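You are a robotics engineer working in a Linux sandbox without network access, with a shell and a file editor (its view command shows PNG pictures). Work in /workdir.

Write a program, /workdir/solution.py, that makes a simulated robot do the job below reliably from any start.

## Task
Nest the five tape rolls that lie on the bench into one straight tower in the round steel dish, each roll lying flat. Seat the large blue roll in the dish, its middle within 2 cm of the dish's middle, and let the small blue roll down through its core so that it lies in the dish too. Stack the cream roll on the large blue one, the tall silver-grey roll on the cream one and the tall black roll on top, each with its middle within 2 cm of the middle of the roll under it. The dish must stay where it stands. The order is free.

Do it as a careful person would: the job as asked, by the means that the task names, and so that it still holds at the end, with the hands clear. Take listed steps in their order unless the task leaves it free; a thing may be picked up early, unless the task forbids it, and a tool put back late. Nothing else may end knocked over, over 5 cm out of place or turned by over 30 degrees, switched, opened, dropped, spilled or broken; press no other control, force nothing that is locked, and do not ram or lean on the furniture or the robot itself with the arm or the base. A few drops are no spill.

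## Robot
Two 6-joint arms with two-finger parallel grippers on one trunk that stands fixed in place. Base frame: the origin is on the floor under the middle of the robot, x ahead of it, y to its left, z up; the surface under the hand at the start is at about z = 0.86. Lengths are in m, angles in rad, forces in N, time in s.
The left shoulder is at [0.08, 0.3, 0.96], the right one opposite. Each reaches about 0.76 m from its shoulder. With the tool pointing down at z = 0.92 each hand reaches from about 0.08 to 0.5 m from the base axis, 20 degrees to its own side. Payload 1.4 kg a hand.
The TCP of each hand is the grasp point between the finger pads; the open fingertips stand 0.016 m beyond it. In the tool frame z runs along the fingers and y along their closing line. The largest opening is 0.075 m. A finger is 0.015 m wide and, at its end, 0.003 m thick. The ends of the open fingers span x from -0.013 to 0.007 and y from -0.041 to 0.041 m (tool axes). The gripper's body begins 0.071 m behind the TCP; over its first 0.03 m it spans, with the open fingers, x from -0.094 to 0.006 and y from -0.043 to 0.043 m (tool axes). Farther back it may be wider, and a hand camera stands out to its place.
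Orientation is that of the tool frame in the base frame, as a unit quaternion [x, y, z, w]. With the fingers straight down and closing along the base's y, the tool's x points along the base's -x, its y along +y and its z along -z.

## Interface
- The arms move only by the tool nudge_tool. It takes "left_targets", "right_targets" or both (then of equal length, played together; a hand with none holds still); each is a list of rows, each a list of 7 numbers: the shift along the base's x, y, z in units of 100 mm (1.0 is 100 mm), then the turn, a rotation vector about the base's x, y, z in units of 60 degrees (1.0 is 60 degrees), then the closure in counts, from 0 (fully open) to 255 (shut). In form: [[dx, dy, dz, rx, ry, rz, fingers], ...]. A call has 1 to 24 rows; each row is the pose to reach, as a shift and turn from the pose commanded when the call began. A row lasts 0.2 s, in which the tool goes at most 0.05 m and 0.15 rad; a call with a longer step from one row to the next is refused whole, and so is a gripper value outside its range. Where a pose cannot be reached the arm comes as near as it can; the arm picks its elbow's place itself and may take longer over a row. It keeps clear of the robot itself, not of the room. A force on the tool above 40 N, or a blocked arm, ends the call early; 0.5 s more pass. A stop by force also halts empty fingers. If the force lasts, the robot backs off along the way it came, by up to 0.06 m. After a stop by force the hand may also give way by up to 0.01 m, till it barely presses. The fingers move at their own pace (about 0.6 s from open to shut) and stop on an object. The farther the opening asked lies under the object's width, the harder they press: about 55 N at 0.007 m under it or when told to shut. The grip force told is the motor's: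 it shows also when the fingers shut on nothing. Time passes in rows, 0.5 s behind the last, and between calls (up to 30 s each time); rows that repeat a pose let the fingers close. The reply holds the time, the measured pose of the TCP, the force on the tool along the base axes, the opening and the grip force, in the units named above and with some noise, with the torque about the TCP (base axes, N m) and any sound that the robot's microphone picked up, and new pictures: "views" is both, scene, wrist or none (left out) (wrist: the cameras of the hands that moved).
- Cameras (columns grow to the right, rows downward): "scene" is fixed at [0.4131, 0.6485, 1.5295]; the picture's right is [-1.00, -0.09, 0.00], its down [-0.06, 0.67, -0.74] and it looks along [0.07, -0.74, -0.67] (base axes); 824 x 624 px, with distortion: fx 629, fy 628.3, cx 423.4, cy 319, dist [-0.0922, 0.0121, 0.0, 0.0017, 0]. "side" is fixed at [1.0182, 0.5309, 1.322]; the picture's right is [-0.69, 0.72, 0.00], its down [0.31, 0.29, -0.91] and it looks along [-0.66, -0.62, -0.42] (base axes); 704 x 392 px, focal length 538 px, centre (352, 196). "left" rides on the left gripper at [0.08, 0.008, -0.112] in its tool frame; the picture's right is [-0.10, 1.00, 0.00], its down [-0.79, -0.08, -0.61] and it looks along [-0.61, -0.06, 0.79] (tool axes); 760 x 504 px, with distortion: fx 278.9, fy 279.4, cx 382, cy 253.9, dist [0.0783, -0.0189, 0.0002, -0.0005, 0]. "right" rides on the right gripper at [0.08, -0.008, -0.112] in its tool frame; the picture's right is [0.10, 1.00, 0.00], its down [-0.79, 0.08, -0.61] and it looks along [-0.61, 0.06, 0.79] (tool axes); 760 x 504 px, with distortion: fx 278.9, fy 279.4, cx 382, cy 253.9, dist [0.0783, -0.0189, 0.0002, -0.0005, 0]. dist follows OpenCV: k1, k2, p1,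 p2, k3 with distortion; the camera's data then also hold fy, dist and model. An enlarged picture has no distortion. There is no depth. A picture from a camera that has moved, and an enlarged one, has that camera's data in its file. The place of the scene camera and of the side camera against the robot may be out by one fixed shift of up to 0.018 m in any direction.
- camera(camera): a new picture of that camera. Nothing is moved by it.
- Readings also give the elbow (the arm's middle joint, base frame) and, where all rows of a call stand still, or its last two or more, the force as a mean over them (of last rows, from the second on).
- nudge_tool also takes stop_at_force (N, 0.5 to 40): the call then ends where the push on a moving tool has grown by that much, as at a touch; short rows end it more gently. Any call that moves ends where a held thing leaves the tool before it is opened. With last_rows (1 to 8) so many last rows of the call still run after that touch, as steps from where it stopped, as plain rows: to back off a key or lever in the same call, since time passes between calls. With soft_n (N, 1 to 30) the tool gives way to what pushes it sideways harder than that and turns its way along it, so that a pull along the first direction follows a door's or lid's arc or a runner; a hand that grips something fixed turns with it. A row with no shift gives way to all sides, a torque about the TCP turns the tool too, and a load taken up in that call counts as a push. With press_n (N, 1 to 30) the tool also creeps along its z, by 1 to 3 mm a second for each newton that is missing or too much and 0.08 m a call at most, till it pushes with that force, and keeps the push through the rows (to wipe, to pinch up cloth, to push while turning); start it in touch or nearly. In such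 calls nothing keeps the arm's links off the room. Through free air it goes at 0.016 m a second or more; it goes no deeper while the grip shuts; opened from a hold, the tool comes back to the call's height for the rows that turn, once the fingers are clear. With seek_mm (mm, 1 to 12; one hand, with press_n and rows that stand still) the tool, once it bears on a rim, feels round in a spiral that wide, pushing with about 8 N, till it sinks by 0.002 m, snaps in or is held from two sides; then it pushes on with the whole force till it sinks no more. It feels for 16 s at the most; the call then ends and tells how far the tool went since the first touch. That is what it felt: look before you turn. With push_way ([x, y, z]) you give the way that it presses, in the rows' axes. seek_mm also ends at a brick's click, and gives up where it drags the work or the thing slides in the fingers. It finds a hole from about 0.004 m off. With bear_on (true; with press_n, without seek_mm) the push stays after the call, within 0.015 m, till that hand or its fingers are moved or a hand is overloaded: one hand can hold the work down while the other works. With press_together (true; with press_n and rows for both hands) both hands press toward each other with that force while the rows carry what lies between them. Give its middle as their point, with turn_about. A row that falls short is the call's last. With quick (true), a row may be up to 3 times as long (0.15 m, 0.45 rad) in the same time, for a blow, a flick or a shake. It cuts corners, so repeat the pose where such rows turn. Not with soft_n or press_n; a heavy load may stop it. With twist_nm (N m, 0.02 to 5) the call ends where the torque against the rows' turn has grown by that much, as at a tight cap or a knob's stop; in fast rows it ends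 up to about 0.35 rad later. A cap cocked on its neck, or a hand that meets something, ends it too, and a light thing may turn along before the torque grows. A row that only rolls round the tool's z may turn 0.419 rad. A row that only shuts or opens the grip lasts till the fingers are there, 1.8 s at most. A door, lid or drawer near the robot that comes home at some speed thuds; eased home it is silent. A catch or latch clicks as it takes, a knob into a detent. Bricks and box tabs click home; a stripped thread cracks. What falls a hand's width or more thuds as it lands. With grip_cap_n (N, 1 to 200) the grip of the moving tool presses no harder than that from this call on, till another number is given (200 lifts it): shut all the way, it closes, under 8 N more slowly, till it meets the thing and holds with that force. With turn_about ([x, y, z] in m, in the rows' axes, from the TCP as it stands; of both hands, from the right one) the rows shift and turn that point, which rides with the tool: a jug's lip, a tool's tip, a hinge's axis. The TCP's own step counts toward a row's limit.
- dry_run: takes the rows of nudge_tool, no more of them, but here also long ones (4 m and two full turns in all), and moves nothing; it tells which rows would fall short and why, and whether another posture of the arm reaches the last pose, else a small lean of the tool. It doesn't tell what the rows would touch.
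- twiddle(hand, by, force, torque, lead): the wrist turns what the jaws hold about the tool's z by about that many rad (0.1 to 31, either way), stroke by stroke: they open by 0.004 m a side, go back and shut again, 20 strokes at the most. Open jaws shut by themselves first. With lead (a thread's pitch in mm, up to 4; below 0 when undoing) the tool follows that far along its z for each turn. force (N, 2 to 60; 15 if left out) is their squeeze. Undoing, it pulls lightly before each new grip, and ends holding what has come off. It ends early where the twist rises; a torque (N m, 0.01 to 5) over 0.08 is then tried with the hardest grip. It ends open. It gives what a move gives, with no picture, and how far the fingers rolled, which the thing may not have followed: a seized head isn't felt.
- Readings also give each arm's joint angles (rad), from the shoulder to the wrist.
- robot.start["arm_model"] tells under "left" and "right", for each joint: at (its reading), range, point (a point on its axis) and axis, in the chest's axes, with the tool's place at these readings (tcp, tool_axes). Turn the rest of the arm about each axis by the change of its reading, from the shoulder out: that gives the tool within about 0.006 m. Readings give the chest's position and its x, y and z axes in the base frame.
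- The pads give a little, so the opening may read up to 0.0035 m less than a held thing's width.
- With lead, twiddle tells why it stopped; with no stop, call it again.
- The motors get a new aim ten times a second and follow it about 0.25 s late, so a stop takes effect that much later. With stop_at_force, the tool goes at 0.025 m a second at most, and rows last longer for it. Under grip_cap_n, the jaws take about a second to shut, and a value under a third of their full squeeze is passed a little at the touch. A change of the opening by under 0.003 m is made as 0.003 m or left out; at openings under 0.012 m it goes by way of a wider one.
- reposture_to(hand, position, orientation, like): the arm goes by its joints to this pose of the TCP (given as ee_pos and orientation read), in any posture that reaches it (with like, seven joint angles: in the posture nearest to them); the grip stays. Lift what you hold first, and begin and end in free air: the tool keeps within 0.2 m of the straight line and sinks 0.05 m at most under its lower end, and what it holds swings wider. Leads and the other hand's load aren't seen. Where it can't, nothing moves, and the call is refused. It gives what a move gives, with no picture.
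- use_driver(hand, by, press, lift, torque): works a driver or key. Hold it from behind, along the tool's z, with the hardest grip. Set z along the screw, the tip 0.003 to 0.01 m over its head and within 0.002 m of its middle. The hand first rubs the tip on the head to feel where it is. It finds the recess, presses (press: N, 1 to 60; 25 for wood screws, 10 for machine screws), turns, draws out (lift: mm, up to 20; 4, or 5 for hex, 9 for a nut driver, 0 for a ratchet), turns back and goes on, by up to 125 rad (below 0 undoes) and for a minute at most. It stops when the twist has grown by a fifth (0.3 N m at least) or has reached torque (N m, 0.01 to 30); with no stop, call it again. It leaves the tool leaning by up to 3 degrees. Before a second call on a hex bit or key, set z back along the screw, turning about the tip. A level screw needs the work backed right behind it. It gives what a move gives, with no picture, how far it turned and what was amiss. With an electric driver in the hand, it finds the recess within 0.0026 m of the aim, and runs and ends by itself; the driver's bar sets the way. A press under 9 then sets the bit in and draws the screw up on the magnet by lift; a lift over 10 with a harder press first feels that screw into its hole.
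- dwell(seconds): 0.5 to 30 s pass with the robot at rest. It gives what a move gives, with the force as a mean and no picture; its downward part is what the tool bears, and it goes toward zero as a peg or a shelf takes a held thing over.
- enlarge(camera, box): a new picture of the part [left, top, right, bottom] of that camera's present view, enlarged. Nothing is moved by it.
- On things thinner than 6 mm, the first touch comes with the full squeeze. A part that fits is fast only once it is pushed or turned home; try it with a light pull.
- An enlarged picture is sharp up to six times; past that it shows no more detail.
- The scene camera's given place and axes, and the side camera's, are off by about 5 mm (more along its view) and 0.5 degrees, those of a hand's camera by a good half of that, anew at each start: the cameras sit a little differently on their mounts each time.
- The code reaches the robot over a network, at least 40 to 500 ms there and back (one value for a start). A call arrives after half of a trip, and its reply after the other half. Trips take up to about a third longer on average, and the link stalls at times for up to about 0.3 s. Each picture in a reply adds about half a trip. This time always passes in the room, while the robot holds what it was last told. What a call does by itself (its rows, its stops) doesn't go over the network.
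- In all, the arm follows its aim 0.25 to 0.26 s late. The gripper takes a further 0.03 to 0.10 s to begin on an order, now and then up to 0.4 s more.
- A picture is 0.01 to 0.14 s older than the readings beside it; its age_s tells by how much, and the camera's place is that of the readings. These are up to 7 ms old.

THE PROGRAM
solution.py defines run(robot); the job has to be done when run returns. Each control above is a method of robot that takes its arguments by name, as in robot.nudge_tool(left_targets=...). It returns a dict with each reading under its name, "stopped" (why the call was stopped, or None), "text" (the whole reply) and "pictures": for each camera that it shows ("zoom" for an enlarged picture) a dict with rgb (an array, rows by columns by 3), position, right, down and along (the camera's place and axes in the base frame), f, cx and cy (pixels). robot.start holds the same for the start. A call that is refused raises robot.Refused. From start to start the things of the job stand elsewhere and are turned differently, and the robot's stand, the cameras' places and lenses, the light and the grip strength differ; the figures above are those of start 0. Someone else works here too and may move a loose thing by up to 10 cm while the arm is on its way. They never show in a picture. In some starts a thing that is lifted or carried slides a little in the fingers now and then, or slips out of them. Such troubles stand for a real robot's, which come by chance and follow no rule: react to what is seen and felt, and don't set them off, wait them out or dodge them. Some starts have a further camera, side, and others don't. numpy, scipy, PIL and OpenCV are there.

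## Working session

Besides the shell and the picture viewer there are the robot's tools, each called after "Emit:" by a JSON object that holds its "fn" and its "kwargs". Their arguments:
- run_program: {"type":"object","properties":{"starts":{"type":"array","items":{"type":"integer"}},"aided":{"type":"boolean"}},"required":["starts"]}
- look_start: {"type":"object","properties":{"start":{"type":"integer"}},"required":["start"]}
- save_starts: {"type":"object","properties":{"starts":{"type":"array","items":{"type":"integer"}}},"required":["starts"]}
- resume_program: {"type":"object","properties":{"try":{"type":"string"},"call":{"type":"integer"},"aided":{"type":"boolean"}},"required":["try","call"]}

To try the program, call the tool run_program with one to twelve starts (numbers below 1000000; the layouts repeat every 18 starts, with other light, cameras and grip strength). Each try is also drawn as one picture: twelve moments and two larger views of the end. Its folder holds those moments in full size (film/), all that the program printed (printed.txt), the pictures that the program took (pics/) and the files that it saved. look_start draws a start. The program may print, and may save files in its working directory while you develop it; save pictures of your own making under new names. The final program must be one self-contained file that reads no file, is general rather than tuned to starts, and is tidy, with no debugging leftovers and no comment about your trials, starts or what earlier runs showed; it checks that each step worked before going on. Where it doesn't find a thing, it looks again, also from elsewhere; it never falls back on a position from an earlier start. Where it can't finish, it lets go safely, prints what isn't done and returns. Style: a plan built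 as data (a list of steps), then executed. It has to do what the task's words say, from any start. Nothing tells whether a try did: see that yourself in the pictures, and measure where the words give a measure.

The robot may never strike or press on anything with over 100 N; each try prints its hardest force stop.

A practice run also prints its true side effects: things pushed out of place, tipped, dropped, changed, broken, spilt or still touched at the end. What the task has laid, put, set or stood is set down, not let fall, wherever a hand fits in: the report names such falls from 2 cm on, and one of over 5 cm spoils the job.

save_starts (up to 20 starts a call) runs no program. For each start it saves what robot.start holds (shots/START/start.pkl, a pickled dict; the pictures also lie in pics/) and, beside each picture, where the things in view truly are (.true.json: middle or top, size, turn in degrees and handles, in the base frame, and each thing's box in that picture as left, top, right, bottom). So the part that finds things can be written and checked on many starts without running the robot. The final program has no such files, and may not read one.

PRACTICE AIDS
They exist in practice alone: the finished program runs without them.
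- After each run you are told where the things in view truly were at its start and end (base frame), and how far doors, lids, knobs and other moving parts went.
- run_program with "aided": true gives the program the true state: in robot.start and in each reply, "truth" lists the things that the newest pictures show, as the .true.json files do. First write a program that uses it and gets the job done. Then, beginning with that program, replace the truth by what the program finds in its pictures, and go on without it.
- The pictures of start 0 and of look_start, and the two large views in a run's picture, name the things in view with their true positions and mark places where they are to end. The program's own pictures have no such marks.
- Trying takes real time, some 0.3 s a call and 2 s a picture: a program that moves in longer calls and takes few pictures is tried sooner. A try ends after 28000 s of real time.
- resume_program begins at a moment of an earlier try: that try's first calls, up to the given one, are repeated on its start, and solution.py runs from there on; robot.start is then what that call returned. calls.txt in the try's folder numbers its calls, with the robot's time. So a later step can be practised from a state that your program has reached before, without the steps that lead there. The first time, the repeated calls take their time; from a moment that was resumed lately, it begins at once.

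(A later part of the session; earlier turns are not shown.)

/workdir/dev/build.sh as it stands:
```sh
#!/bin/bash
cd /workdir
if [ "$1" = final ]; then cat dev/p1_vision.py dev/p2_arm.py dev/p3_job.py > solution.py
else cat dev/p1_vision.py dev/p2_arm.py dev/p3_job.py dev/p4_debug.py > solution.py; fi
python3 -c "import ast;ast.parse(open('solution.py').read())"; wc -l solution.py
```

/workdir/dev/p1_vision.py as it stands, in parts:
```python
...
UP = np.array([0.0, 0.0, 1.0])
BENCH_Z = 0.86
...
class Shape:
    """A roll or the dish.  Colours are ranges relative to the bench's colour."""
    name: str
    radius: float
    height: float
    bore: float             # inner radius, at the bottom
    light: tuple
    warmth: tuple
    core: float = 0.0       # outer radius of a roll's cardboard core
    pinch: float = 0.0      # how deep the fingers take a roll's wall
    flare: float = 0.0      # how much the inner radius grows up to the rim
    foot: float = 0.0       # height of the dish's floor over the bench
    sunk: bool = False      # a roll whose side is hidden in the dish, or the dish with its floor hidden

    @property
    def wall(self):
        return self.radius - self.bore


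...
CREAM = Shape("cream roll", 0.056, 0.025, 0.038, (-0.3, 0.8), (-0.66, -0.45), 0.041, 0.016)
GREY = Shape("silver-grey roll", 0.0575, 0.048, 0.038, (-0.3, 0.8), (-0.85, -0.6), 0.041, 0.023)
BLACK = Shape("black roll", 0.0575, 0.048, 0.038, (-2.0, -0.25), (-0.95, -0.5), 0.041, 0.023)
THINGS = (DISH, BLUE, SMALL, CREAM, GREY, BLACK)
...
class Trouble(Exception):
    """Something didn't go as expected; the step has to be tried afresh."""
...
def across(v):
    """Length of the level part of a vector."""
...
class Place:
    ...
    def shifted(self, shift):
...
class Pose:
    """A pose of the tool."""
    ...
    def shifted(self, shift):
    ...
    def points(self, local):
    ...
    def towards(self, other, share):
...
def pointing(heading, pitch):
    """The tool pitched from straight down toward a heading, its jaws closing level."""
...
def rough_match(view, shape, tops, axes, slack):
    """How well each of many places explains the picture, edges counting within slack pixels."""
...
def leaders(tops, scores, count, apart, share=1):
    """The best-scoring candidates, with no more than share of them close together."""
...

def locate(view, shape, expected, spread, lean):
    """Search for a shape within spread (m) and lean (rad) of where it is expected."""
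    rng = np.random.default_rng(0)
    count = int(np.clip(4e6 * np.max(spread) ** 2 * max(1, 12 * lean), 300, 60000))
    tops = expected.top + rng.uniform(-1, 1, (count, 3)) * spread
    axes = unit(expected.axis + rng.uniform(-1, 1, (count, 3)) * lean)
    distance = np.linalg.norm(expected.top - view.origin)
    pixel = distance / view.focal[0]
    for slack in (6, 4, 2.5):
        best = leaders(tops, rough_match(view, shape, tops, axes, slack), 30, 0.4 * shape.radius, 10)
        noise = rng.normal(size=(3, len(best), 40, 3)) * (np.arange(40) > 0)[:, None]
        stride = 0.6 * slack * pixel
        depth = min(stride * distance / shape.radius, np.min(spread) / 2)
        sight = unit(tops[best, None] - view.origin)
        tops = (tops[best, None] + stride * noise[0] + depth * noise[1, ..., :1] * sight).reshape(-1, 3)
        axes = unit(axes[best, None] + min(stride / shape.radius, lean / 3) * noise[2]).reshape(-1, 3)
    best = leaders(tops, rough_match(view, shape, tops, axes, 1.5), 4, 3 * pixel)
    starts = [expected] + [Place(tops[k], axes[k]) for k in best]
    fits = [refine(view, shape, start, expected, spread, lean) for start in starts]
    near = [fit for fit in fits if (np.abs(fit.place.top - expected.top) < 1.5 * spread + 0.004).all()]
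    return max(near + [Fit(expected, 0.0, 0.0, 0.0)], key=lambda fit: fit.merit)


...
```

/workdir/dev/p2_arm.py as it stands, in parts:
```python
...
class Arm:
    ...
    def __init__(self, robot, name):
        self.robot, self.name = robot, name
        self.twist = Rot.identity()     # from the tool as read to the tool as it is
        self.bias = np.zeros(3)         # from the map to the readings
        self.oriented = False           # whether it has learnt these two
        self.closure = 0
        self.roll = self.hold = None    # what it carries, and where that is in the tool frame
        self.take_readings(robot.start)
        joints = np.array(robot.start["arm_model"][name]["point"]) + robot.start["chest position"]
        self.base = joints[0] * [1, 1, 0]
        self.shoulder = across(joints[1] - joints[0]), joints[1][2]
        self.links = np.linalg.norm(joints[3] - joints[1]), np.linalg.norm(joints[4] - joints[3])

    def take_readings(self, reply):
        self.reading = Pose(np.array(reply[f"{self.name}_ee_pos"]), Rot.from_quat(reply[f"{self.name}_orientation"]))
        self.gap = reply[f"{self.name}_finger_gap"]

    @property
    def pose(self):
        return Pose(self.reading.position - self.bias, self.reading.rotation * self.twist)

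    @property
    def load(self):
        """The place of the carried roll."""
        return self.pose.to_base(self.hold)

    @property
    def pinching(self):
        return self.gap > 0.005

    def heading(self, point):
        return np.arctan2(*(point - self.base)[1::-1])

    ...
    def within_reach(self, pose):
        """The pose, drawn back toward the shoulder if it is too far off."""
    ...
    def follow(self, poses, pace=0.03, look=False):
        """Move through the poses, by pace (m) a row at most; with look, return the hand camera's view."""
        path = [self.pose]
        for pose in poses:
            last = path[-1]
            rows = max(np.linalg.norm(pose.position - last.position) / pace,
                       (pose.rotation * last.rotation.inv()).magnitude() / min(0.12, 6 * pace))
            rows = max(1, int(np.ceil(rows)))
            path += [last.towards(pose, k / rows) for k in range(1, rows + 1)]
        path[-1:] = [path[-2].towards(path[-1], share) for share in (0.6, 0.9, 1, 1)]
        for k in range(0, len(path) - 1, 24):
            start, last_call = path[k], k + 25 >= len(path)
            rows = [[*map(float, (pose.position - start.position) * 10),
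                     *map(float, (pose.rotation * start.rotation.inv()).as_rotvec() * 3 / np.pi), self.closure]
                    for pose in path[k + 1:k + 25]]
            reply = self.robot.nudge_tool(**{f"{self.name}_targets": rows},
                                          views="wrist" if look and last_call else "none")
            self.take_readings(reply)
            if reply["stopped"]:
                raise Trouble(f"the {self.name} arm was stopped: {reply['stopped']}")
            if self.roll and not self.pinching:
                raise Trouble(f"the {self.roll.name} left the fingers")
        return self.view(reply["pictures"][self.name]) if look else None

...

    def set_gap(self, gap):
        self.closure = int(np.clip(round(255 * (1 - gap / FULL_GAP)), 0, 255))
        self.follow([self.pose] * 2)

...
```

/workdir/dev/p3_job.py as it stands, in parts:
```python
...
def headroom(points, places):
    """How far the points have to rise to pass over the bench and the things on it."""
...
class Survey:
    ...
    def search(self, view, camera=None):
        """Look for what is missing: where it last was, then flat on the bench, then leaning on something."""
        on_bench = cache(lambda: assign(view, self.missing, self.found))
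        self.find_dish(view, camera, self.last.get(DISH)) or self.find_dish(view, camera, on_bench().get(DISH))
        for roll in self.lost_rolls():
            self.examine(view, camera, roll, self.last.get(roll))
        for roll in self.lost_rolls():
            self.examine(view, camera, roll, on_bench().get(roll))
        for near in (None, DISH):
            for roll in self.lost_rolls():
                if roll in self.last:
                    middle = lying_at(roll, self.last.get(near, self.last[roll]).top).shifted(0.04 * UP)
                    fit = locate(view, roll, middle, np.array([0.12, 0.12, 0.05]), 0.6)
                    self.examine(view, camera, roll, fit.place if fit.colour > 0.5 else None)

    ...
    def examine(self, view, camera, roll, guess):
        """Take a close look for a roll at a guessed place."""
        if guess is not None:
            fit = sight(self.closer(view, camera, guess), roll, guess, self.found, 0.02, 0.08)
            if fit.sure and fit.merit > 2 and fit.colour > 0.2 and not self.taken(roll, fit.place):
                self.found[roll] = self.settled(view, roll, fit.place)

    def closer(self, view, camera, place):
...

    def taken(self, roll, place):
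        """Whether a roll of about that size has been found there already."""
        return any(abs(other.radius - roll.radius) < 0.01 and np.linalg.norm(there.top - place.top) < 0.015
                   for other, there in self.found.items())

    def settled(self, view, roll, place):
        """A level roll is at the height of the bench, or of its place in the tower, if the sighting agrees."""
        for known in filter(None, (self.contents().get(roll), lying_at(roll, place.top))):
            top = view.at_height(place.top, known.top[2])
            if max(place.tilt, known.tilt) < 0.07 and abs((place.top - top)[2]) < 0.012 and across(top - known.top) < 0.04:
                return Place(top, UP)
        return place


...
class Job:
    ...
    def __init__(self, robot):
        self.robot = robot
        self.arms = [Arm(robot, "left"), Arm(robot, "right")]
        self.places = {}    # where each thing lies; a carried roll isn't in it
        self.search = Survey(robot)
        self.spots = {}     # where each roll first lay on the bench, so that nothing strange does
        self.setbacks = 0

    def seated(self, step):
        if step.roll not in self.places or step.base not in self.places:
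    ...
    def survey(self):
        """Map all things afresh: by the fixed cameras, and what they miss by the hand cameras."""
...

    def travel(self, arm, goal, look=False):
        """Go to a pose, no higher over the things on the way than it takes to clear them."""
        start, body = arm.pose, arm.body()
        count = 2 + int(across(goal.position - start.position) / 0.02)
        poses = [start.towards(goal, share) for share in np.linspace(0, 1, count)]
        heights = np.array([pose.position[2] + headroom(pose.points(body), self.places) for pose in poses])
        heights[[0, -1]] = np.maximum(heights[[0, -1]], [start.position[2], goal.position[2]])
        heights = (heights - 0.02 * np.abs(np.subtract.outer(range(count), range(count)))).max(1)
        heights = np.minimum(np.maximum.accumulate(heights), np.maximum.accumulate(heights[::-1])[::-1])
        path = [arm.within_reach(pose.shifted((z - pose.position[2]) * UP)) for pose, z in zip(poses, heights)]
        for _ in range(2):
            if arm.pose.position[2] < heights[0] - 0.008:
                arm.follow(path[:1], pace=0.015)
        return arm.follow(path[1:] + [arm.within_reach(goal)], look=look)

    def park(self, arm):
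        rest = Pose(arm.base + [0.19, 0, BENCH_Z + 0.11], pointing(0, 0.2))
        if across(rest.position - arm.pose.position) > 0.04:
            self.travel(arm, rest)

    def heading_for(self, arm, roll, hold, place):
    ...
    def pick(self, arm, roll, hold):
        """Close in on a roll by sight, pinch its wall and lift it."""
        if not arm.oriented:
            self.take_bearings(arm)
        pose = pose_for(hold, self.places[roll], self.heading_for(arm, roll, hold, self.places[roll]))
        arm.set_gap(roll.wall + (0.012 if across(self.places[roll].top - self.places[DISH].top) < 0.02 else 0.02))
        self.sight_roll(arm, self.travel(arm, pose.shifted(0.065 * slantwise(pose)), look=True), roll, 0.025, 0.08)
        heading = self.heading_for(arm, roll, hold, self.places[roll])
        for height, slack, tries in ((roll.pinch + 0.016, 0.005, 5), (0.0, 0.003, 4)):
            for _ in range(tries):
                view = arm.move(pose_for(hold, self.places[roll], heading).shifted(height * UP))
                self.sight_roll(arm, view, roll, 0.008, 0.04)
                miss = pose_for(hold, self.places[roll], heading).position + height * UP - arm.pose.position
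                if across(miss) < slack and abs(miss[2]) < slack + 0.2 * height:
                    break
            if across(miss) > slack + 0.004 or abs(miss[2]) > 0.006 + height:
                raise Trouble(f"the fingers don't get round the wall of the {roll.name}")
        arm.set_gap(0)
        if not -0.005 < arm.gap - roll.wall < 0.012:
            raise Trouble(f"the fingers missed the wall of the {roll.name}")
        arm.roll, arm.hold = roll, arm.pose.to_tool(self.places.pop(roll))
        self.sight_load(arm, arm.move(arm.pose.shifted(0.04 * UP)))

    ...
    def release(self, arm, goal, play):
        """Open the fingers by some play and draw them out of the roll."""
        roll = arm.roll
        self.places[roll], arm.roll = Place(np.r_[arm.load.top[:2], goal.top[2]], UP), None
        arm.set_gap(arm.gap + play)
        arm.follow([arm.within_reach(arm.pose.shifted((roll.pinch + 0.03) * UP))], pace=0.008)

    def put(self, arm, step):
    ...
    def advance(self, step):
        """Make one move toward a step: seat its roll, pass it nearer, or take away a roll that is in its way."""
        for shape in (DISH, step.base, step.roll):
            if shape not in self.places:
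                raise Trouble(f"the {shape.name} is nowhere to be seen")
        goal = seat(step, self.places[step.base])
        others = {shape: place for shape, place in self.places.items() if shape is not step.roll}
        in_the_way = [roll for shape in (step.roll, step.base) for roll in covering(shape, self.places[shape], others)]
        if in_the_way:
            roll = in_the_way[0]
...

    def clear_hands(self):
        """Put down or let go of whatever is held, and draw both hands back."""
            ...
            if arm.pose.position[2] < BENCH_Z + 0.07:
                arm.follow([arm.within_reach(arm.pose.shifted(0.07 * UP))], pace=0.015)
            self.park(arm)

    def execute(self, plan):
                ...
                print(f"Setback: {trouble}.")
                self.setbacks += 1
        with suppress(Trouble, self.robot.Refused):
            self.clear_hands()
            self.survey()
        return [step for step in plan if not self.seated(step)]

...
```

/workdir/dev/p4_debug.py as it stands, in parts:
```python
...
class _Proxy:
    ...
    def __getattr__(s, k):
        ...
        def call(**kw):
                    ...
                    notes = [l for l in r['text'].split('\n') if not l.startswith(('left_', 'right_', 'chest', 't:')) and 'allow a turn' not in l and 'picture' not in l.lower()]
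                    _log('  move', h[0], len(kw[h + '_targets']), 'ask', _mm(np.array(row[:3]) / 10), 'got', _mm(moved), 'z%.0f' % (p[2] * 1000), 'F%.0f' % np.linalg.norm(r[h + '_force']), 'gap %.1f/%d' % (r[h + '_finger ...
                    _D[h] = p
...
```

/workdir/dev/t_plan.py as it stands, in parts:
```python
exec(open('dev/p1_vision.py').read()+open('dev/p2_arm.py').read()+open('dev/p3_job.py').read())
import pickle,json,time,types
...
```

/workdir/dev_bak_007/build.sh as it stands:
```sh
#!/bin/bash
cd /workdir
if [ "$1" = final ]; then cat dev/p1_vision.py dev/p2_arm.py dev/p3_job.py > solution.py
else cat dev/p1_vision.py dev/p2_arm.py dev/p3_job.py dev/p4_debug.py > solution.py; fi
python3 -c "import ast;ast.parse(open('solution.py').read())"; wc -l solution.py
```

Emit:
{"fn": "resume_program", "kwargs": {"try": "runs/009_start7", "call": 100, "aided": true}}

```text
start 7: the program ran to its end; ended at 200 s after 5 calls; force stops 0; side effects: none; picture: runs/010_start7/film.png
truly, at the start (base frame, m): masking tape middle [0.484, -0.289, 0.872], turned 14.0 degrees; screw dish middle [0.497, -0.024, 0.881], turned -84.0 degrees; insulating tape middle [0.595, -0.153, 0.869], turned -2.0 degrees; masking tape middle [0.471, 0.188, 0.872], turned 122.0 degrees; duct tape middle [0.526, 0.374, 0.884], turned -69.0 degrees; duct tape middle [0.674, -0.29, 0.884], turned -32.0 degrees; felt oil applicator middle [0.48, -0.71, 0.886], turned -90.0 degrees; sponge middle [0.71, 0.33, 0.876]; wire basket middle [0.535, 0.59, 0.897], turned -90.0 degrees; drip tray middle [0.535, 0.59, 0.868], turned -90.0 degrees; tin of oiled felt middle [0.58, -0.755, 0.866], turned -90.0 degrees; drive pulley middle [0.7, 0.135, 0.867], turned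 -90.0 degrees; brass gear middle [0.73, 0.19, 0.866], turned -90.0 degrees; flat screwdriver middle [0.675, -0.68, 0.875], turned -87.0 degrees; bath start key middle [0.698, 0.515, 0.901], slid to -0.0 (shut 0.0, open 0.002); input selector middle [0.725, -0.57, 0.891], turned to -55.0 degrees (shut -55.0, open 55.0)
truly, at the end (base frame, m): masking tape middle [0.494, -0.02, 0.886], turned 43.0 degrees; screw dish middle [0.497, -0.024, 0.881], turned -84.0 degrees; insulating tape middle [0.497, -0.025, 0.883], turned -1.0 degrees; masking tape middle [0.492, -0.022, 0.911], turned 112.0 degrees; duct tape middle [0.492, -0.023, 0.948], turned -98.0 degrees; duct tape middle [0.674, -0.29, 0.884], turned -32.0 degrees; 3 x 6 mm tapping screw middle [0.708, -0.036, 0.862], turned -98.0 degrees; stripped tape transport middle [0.715, 0.05, 0.868], turned -87.0 degrees; 3 x 6 mm flange screw middle [0.705, -0.088, 0.862], turned 58.0 degrees; 2.5 x 6 mm flange screw middle [0.715, -0.06, 0.863], turned -97.0 degrees; drive pulley middle [0.7, 0.135, 0.867], turned -90.0 degrees; 2.5 x 6 mm flange screw middle [0.722, -0.078, 0.864], turned -89.0 degrees; catch block middle [0.733, -0.052, 0.864], turned -74.0 degrees; channel bracket middle [0.759, -0.031, 0.864], turned -81.0 degrees; 3 x 6 mm flange screw middle [0.752, -0.086, 0.863], turned 71.0 degrees; 3.5 x 4 mm flange screw middle [0.748, -0.103, 0.864], turned -90.0 degrees
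truly, parts that move: bath start key slides from 0 (shut) to 2 (open) mm: -0 at the start, -0 to -0 on the way, -0 at the end; input selector turns from -55 (shut) to 55 (open) degrees: -55 at the start, -55 to -55 on the way, -55 at the end; vice screw bar turns from 0 (shut) to 200 (open) degrees: 0 at the start, 0 to 0 on the way, 0 at the end; vice jaw slides from 0 (shut) to 80 (open) mm: 0 at the start, 0 to 0 on the way, 0 at the end; bath timer turns from -45 (shut) to 45 (open) degrees: 0 at the start, 0 to 0 on the way, 0 at the end; bath lid turns from 0 (shut) to 100 (open) degrees: -0 at the start, -0 to -0 on the way, -0 at the end
a [0.5124, 0.026, 0.9561] [0.176, 0.945, -0.047, 0.273] [0.565, 0.693, 0.0, 1.038, 0.86, 1.682, 0.166] [('duct tape', [0.492, -0.023, 0.948], 0), ('duct tape', [0.674, -0.29, 0.884], 0)]
[('duct tape', [0.492, -0.023, 0.948], 0), ('duct tape', [0.674, -0.29, 0.884], 0)]
t: 198.0
left_ee_pos: [0.5184, 0.0223, 0.9977]
left_orientation: [0.176, 0.944, -0.048, 0.276]
left_force: [-11.9, 8.2, -5.5]
left_ft_torque: [-0.03, -0.08, -0.03]
left_finger_gap: 0.0333
left_finger_force: 0.0
left_joint angles: [0.565, 0.778, 0.0, 0.724, 1.082, 1.682, 0.166]
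left_elbow: [0.233, 0.
b [0.5184, 0.0223, 0.9977] [0.176, 0.944, -0.048, 0.276] [0.565, 0.778, 0.0, 0.724, 1.082, 1.682, 0.166] [('duct tape', [0.492, -0.023, 0.948], 0), ('duct tape', [0.674, -0.29, 0.884], 0)]
[('duct tape', [0.492, -0.023, 0.948], 0), ('duct tape', [0.674, -0.29, 0.884], 0)]
t: 200.1
left_ee_pos: [0.5208, 0.0208, 1.0349]
left_orientation: [0.174, 0.939, -0.055, 0.29]
left_force: [0.3, 0.0, 1.0]
left_ft_torque: [-0.03, -0.07, -0.02]
left_finger_gap: 0.0333
left_finger_force: 0.1
left_joint angles: [0.565, 0.935, 0.0, 0.278, 1.339, 1.682, 0.166]
left_elbow: [0.2561, 0.174
c [0.5208, 0.0208, 1.0349] [0.174, 0.939, -0.055, 0.29] [0.565, 0.935, 0.0, 0.278, 1.339, 1.682, 0.166] [('duct tape', [0.492, -0.023, 0.948], 0), ('duct tape', [0.674, -0.29, 0.884], 0)]
[('duct tape', [0.492, -0.023, 0.948], 0), ('duct tape', [0.674, -0.29, 0.884], 0)]
```

```bash
cd /workdir; cat > dev/t_lag.py <<'E'
import re,glob,sys,numpy as np,collections
S=collections.defaultdict(list)
for d in sorted(glob.glob('runs/00[89]_*')):
    lag={'l':np.zeros(3),'r':np.zeros(3)}; ctx=''; seq={'l':[],'r':[]}
    for l in open(d+'/log.txt'):
        w=l.split()
        if len(w)<2: continue
        if int(w[0])>200: break
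        if w[1].isupper() and w[1]!='TRUE': ctx=w[1]
        m=re.search(r'move (.) (\d+) ask \[(.*?)\] got \[(.*?)\] z(\d+) F(\d+) gap \S+/(\d+)',l)
        if m:
            h=m[1]; a=np.array(m[3].split(),float); g=np.array(m[4].split(),float)
            lag[h]+=a-g
            if 'commanded pose is now' in l: lag[h][:]=0
            k=(ctx,'load' if m[7]=='255' else 'empty','far' if np.hypot(*a[:2])>100 else 'up' if a[2]>20 else 'down' if a[2]<-5 else 'small')
            S[k].append(lag[h][2]); seq[h].append('%s%.0f'%(ctx[:2].lower() if not seq[h] or ctx!=last else '',lag[h][2])); last=ctx
    if d.endswith('009_start7'):
        for h in 'lr': print(h,' '.join(seq[h]))
for k,v in sorted(S.items()):
    if len(v)>3: print(k,len(v),np.percentile(v,[0,10,50,90,100]).round())
E
python3 dev/t_lag.py
```

```text
l cl4 -1 ta-2 -2 4 -4 -5 -5 13 pu13 4 le5 6 13 11 re11 7 cl3 3 pi3 2 2 -4 -2 -2 23 pu23 7 9 le22 22 20 18 re19 -10 cl2
r cl7 4 ta1 0 0 -4 -4 -4 12 pu2 le1 5 12 13 7 3 re3 8 cl6 pi5 -4 -2 -5 2 7 9 9 12 pu12 le9 -1 -3 -4 -4 -4 -6 re-6 2 cl-3 -3 pi-2 -3 -1 -2 -6 -7 -6 3 pu3 2 pu2 0 cl0 8 -2 pi-2 -5 cl1 pi1 -6 -6 -7 -7 12 pu14 2 le-5 -5 -1 3 1 re1 5 cl0 pi0 -5 -6 -3 -7 -6 -4 20 pu24 7 le8 17 20 16 12 re11 -2 cl0 0 pi0 -4 -5 -4 -7 -7 14 pu14 19
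('CLEAR_HANDS', 'empty', 'far') 68 [-5. -2.  0.  4.  8.]
('CLEAR_HANDS', 'empty', 'small') 29 [-12.  -2.   0.   6.  15.]
('CLEAR_HANDS', 'empty', 'up') 32 [-20.  -3.   6.   8.  10.]
('LET_DOWN', 'load', 'down') 209 [-26.  -5.   6.  19.  38.]
('LET_DOWN', 'load', 'small') 64 [-9. -2. 10. 19. 36.]
('PICK', 'empty', 'down') 86 [-13. -10.  -5.  -0.   7.]
('PICK', 'empty', 'far') 38 [-7. -5. -2.  2.  7.]
('PICK', 'empty', 'small') 96 [-10.  -6.   0.   8.  20.]
('PICK', 'load', 'small') 37 [-10.  -7.  -5.   8.  18.]
('PICK', 'load', 'up') 37 [ 0.  7. 15. 24. 33.]
('PUT', 'load', 'far') 46 [-3.  0.  6. 26. 31.]
('PUT', 'load', 'small') 32 [ 6.  9. 14. 23. 38.]
('PUT', 'load', 'up') 6 [ 2.  2. 20. 36. 38.]
('PUT_DOWN', 'load', 'far') 5 [ 0.  2. 10. 13. 14.]
('RELEASE', 'empty', 'small') 47 [-28.  -8.   4.  16.  24.]
('RELEASE', 'empty', 'up') 48 [-10.  -4.   6.  11.  17.]
('SURVEY', 'empty', 'far') 32 [2. 2. 4. 5. 6.]
('TAKE_BEARINGS', 'empty', 'down') 42 [-85. -12.  -6.  -0.   3.]
('TAKE_BEARINGS', 'empty', 'far') 33 [-7. -4. -1.  4.  5.]
('TAKE_BEARINGS', 'empty', 'small') 33 [-9. -7. -2.  1.  5.]
('TAKE_BEARINGS', 'load', 'small') 15 [-11.  -8.  -5.  -2.   4.]
('TAKE_BEARINGS', 'load', 'up') 15 [ 0.  7. 13. 15. 16.]
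```

```bash
cd /workdir; cat > solution.py <<'E'
import numpy as np, cv2
from scipy.spatial.transform import Rotation as Rot
def run(robot):
    r=robot.start; print(r['left_ee_pos'], r['left_joint angles'])
    R0=Rot.from_quat(r['left_orientation']); turn=(Rot.from_euler("ZY",[0,np.pi-0.2])*R0.inv()).as_rotvec()
    d=np.array([-.268,.277,-.073]); n=21
    for k0,k1 in ((0,2),(2,4),(4,6),(6,8)):
        r=robot.nudge_tool(left_targets=[[*(d*10*(k-k0)/n),*(turn*3/np.pi*(k-k0)/n),142] for k in range(k0+1,k1+1)],views='scene')
        print(k1,'plan z %.3f'%(1.038+d[2]*k1/n), r['left_ee_pos'], r['left_joint angles'], [ (t['centre'],t['tilt']) for t in (r.get('truth') or []) if t['name']=='duct tape'][:1])
E
```

```text
(no output)
```

Emit:
{"fn": "resume_program", "kwargs": {"try": "runs/009_start7", "call": 101, "aided": true}}

```text
start 7: the program ran to its end; ended at 203 s after 4 calls; force stops 0; side effects: none; picture: runs/011_start7/film.png
truly, at the start (base frame, m): masking tape middle [0.484, -0.289, 0.872], turned 14.0 degrees; screw dish middle [0.497, -0.024, 0.881], turned -84.0 degrees; insulating tape middle [0.595, -0.153, 0.869], turned -2.0 degrees; masking tape middle [0.471, 0.188, 0.872], turned 122.0 degrees; duct tape middle [0.526, 0.374, 0.884], turned -69.0 degrees; duct tape middle [0.674, -0.29, 0.884], turned -32.0 degrees; felt oil applicator middle [0.48, -0.71, 0.886], turned -90.0 degrees; sponge middle [0.71, 0.33, 0.876]; wire basket middle [0.535, 0.59, 0.897], turned -90.0 degrees; drip tray middle [0.535, 0.59, 0.868], turned -90.0 degrees; tin of oiled felt middle [0.58, -0.755, 0.866], turned -90.0 degrees; drive pulley middle [0.7, 0.135, 0.867], turned -90.0 degrees; brass gear middle [0.73, 0.19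, 0.866], turned -90.0 degrees; flat screwdriver middle [0.675, -0.68, 0.875], turned -87.0 degrees; bath start key middle [0.698, 0.515, 0.901], slid to -0.0 (shut 0.0, open 0.002); input selector middle [0.725, -0.57, 0.891], turned to -55.0 degrees (shut -55.0, open 55.0)
truly, at the end (base frame, m): masking tape middle [0.494, -0.02, 0.886], turned 43.0 degrees; screw dish middle [0.497, -0.024, 0.881], turned -84.0 degrees; insulating tape middle [0.497, -0.025, 0.883], turned -1.0 degrees; masking tape middle [0.492, -0.022, 0.911], turned 112.0 degrees; duct tape middle [0.492, -0.023, 0.948], turned -98.0 degrees; duct tape middle [0.674, -0.29, 0.884], turned -32.0 degrees; drive pulley middle [0.7, 0.135, 0.867], turned -90.0 degrees; stripped tape transport middle [0.715, 0.05, 0.868], turned -87.0 degrees; brass gear middle [0.73, 0.19, 0.866], turned -90.0 degrees; nylon pinion middle [0.76, 0.125, 0.866], turned -90.0 degrees; sponge middle [0.71, 0.33, 0.876]; catch block middle [0.733, -0.052, 0.864], turned -74.0 degrees; channel bracket middle [0.759, -0.031, 0.864], turned -81.0 degrees; catch block middle [0.764, -0.067, 0.864], turned 70.0 degrees; 5 x 6 mm washer screw middle [0.753, -0.108, 0.865], turned -167.0 degrees; 4.5 x 6 mm washer screw middle [0.747, -0.117, 0.866], turned -127.0 degrees
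truly, parts that move: bath start key slides from 0 (shut) to 2 (open) mm: -0 at the start, -0 to -0 on the way, -0 at the end; input selector turns from -55 (shut) to 55 (open) degrees: -55 at the start, -55 to -55 on the way, -55 at the end
[0.5201, 0.0216, 1.0379] [0.565, 0.93, 0.0, 0.278, 1.34, 1.682, 0.166]
2 plan z 1.031 [0.497, 0.0459, 1.0184] [0.546, 0.66, 0.0, 0.833, 1.119, 1.679, 0.178] [([0.492, -0.023, 0.948], 0)]
4 plan z 1.024 [0.4649, 0.0762, 0.9993] [0.524, 0.518, 0.0, 1.112, 1.07, 1.676, 0.199] [([0.492, -0.023, 0.948], 0)]
6 plan z 1.017 [0.442, 0.0995, 1.0008] [0.499, 0.391, 0.0, 1.288, 1.035, 1.669, 0.209] [([0.492, -0.023, 0.948], 0)]
8 plan z 1.010 [0.4182, 0.1263, 0.9952] [0.464, 0.284, 0.0, 1.447, 1.018, 1.658, 0.213] [([0.492, -0.023, 0.948], 0)]
```

```bash
cd /workdir; python3 - <<'E'
def sub(p, pairs):
    s=open(p).read()
    for a,b in pairs:
        assert s.count(a)==1,(p,a,s.count(a))
        s=s.replace(a,b)
    open(p,'w').write(s)
sub('dev/p1_vision.py',[
("    flare: float = 0.0 ","    sag: float = 0.0        # how much lower the arm hangs with the roll than without\n    flare: float = 0.0 "),
("(-0.85, -0.6), 0.041, 0.023)","(-0.85, -0.6), 0.041, 0.023, 0.015)"),
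("(-0.95, -0.5), 0.041, 0.023)","(-0.95, -0.5), 0.041, 0.023, 0.015)"),
('''def locate(view, shape, expected, spread, lean):
    """Search for a shape within spread (m) and lean (rad) of where it is expected."""
''','''def clashes(shape, tops, axes, places):
    """Whether a roll at each of many places would run through one of about its size that is known to be there."""
    clash = np.zeros(len(tops), bool)
    for other, place in places.items():
        if abs(other.radius - shape.radius) < 0.01:
            offsets = tops - axes * shape.height / 2 - place.top + place.axis * other.height / 2
            clash |= ((np.abs(offsets @ place.axis) < (shape.height + other.height) / 2 - 0.016)
                      & (np.linalg.norm(np.cross(offsets, place.axis), axis=1) < shape.radius))
    return clash


def locate(view, shape, expected, spread, lean, taken=None):
    """Search for a shape within spread (m) and lean (rad) of where it is expected, but not in places taken."""
    def scores(slack):
        return rough_match(view, shape, tops, axes, slack) * ~clashes(shape, tops, axes, taken or {})

'''),
("leaders(tops, rough_match(view, shape, tops, axes, slack), 30,","leaders(tops, scores(slack), 30,"),
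("leaders(tops, rough_match(view, shape, tops, axes, 1.5), 4,","leaders(tops, scores(1.5), 4,"),
])
sub('dev/p2_arm.py',[
("        self.take_readings(robot.start)\n","        self.take_readings(robot.start)\n        self.aim = self.reading.position[2]     # the height it was last told\n"),
('''    def heading(self, point):''','''    @property
    def slump(self):
        """How far the tool may sink on its way, once friction and what it bears on no longer hold it up."""
        return max(self.reading.position[2] - self.aim + 0.012 + (self.roll.sag if self.roll else 0), 0)

    def heading(self, point):'''),
('''            self.take_readings(reply)
''','''            self.take_readings(reply)
            self.aim = self.reading.position[2] if reply["stopped"] else self.aim + rows[-1][2] / 10
'''),
('''    def set_gap(self, gap):''','''    def rise(self, height):
        """Go straight up, drawing back only from where the reach ends."""
        start = self.pose
        self.follow([self.within_reach(start.shifted(z * UP)) for z in np.linspace(0, height, 7)[1:]], pace=0.012)

    def set_gap(self, gap):'''),
])
sub('dev/p3_job.py',[
('''                    fit = locate(view, roll, middle, np.array([0.12, 0.12, 0.05]), 0.6)
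''','''                    fit = locate(view, roll, middle, np.array([0.12, 0.12, 0.05]), 0.7, self.found)
'''),
('''            if fit.sure and fit.merit > 2 and fit.colour > 0.2 and not self.taken(roll, fit.place):
                self.found[roll] = self.settled(view, roll, fit.place)
''','''            place = self.settled(view, roll, fit.place)
            taken = clashes(roll, place.top[None], place.axis[None], self.found)[0]
            if fit.sure and fit.merit > 2 and fit.colour > 0.2 and not taken:
                self.found[roll] = place
'''),
('''    def taken(self, roll, place):
        """Whether a roll of about that size has been found there already."""
        return any(abs(other.radius - roll.radius) < 0.01 and np.linalg.norm(there.top - place.top) < 0.015
                   for other, there in self.found.items())

''',''),
('''            if max(place.tilt, known.tilt) < 0.07 and abs((place.top - top)[2]) < 0.012 and across(top - known.top) < 0.04:
''','''            level = max(place.tilt, known.tilt) < 0.07
            if level and abs((place.top - top)[2]) < 0.019 and across(top - known.top) < 0.04:
'''),
('''    def travel(self, arm, goal, look=False):
        """Go to a pose, no higher over the things on the way than it takes to clear them."""
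        start, body = arm.pose, arm.body()
        count = 2 + int(across(goal.position - start.position) / 0.02)
        poses = [start.towards(goal, share) for share in np.linspace(0, 1, count)]
        heights = np.array([pose.position[2] + headroom(pose.points(body), self.places) for pose in poses])
        heights[[0, -1]] = np.maximum(heights[[0, -1]], [start.position[2], goal.position[2]])
        heights = (heights - 0.02 * np.abs(np.subtract.outer(range(count), range(count)))).max(1)
        heights = np.minimum(np.maximum.accumulate(heights), np.maximum.accumulate(heights[::-1])[::-1])
        path = [arm.within_reach(pose.shifted((z - pose.position[2]) * UP)) for pose, z in zip(poses, heights)]
        for _ in range(2):
            if arm.pose.position[2] < heights[0] - 0.008:
                arm.follow(path[:1], pace=0.015)
        return arm.follow(path[1:] + [arm.within_reach(goal)], look=look)

    def park(self, arm):
        rest = Pose(arm.base + [0.19, 0, BENCH_Z + 0.11], pointing(0, 0.2))
        if across(rest.position - arm.pose.position) > 0.04:
            self.travel(arm, rest)
''','''    def way_over(self, arm, goal):
        """Poses from the arm's to a goal, no higher over the things on the way than it takes to clear them."""
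        start, body = arm.pose, arm.body()
        count = 2 + int(across(goal.position - start.position) / 0.02)
        poses = [start.towards(goal, share) for share in np.linspace(0, 1, count)]
        heights = np.array([pose.position[2] + headroom(pose.points(body), self.places) for pose in poses])
        heights += arm.slump + (0 if arm.roll else 0.012)
        heights[[0, -1]] = np.maximum(heights[[0, -1]], [start.position[2], goal.position[2]])
        heights = (heights - 0.02 * np.abs(np.subtract.outer(range(count), range(count)))).max(1)
        heights = np.minimum(np.maximum.accumulate(heights), np.maximum.accumulate(heights[::-1])[::-1])
        return [pose.shifted((z - pose.position[2]) * UP) for pose, z in zip(poses, heights)]

    def travel(self, arm, goal, look=False):
        """Rise till the hand is clear of everything, then go to a pose."""
        for _ in range(6):
            way = self.way_over(arm, goal)
            lack = (way[0].position - arm.pose.position)[2]
            if lack < 0.006:
                return arm.follow([arm.within_reach(pose) for pose in way[1:] + [goal]], look=look)
            arm.rise(lack)
        raise Trouble(f"the {arm.name} hand doesn't get clear")

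    def park(self, arm):
        rest = Pose(arm.base + [0.19, 0, BENCH_Z + 0.11], pointing(0, 0.2))
        if across(rest.position - arm.pose.position) > 0.04:
            self.travel(arm, rest)
            arm.aim = arm.reading.position[2]
'''),
('''                if across(miss) < slack and abs(miss[2]) < slack + 0.2 * height:
''','''                if across(miss) < slack and abs(miss[2]) < slack + 0.2 * height or arm.slump > 0.035:
'''),
('''        arm.follow([arm.within_reach(arm.pose.shifted((roll.pinch + 0.03) * UP))], pace=0.008)
''','''        arm.rise(roll.pinch + 0.01 + arm.slump)
'''),
('''                arm.follow([arm.within_reach(arm.pose.shifted(0.07 * UP))], pace=0.015)
''','''                arm.rise(0.07)
'''),
('''                self.setbacks += 1
''','''                self.setbacks += 1
            if self.fruitless > 2:
                break
'''),
('''        self.setbacks = 0
''','''        self.setbacks = 0
        self.fruitless = 0  # surveys in a row that missed something needed
'''),
('''            if shape not in self.places:
                raise Trouble(f"the {shape.name} is nowhere to be seen")
''','''            if shape not in self.places:
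                self.fruitless += 1
                raise Trouble(f"the {shape.name} is nowhere to be seen")
        self.fruitless = 0
'''),
('''        with suppress(Trouble, self.robot.Refused):
            self.clear_hands()
            self.survey()
''','''        with suppress(Trouble, self.robot.Refused):
            self.clear_hands()
            self.survey()
'''),
])
s=open('dev/p4_debug.py').read()
s=s.replace("'F%.0f' % np.linalg.norm(r[h + '_force']),","'F%.0f' % np.linalg.norm(r[h + '_force']),")
open('dev/p4_debug.py','w').write(s)
E
python3 - <<'E'
import re,glob,numpy as np,collections
S=collections.defaultdict(list)
for d in sorted(glob.glob('/workdir/runs/00[89]_*')):
    ctx=''; row=collections.defaultdict(list)
    for l in open(d+'/log.txt'):
        w=l.split()
        if len(w)<2 or int(w[0])>200: continue
        if w[1].isupper(): ctx=w[1]
        m=re.search(r'fit#(\d+) (\S+) e(\S+) c(\S+) m(\S+) OK .*err \[(.*?)\]',l)
        if m and ctx=='SURVEY':
            z=float(m[6].split()[2])
            if abs(z)<20: row[m[2]].append(z)
    print(d[-11:],{k:(int(min(v)),int(max(v))) for k,v in sorted(row.items())})
E
```

```text
/008_start1 {'black': (-2, 2), 'cream': (0, 2), 'dish': (-3, -3), 'dish*': (-5, -1), 'large': (1, 1), 'large*': (3, 4), 'silve': (-2, 0), 'small': (-1, -1), 'small*': (5, 5)}
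008_start14 {'black': (-4, 3), 'cream': (-1, 4), 'dish': (-5, -5), 'dish*': (-3, 1), 'large': (1, 1), 'large*': (7, 7), 'silve': (-2, 1), 'small': (-1, 4), 'small*': (6, 6)}
/008_start4 {'black': (1, 2), 'cream': (5, 5), 'dish': (-1, -1), 'dish*': (-6, 0), 'large': (0, 0), 'large*': (9, 10), 'silve': (3, 4), 'small': (2, 2), 'small*': (11, 11)}
009_start10 {'black': (1, 3), 'cream': (5, 6), 'dish': (2, 2), 'dish*': (2, 3), 'large': (1, 1), 'large*': (7, 7), 'silve': (4, 6), 'small': (2, 6), 'small*': (9, 9)}
/009_start2 {'black': (-5, -2), 'cream': (0, 1), 'dish': (2, 2), 'dish*': (-4, 3), 'large': (-2, -1), 'large*': (4, 5), 'silve': (0, 2), 'small': (-3, -1), 'small*': (6, 6)}
/009_start3 {'black': (0, 1), 'cream': (2, 4), 'dish': (0, 0), 'dish*': (-3, -2), 'large': (1, 1), 'large*': (5, 6), 'silve': (1, 2), 'small': (1, 1), 'small*': (7, 7)}
/009_start5 {'black': (-6, -6), 'cream': (1, 2), 'dish': (-1, 0), 'dish*': (-7, -4), 'large': (-4, -2), 'large*': (7, 7), 'silve': (1, 2), 'small': (0, 1), 'small*': (12, 12)}
/009_start6 {'black': (-3, 2), 'cream': (-1, 3), 'dish': (-5, -5), 'dish*': (-9, 0), 'large': (1, 1), 'large*': (4, 5), 'silve': (-2, 1), 'small': (-2, -2), 'small*': (7, 7)}
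/009_start7 {'black': (-4, -4), 'cream': (-8, 0), 'dish': (-8, -8), 'dish*': (-8, -5), 'large': (-4, -4), 'large*': (3, 3), 'silve': (-9, -4), 'small': (-6, -6), 'small*': (7, 8)}
```

```bash
cd /workdir; dev/build.sh
```

```text
1197 solution.py
```

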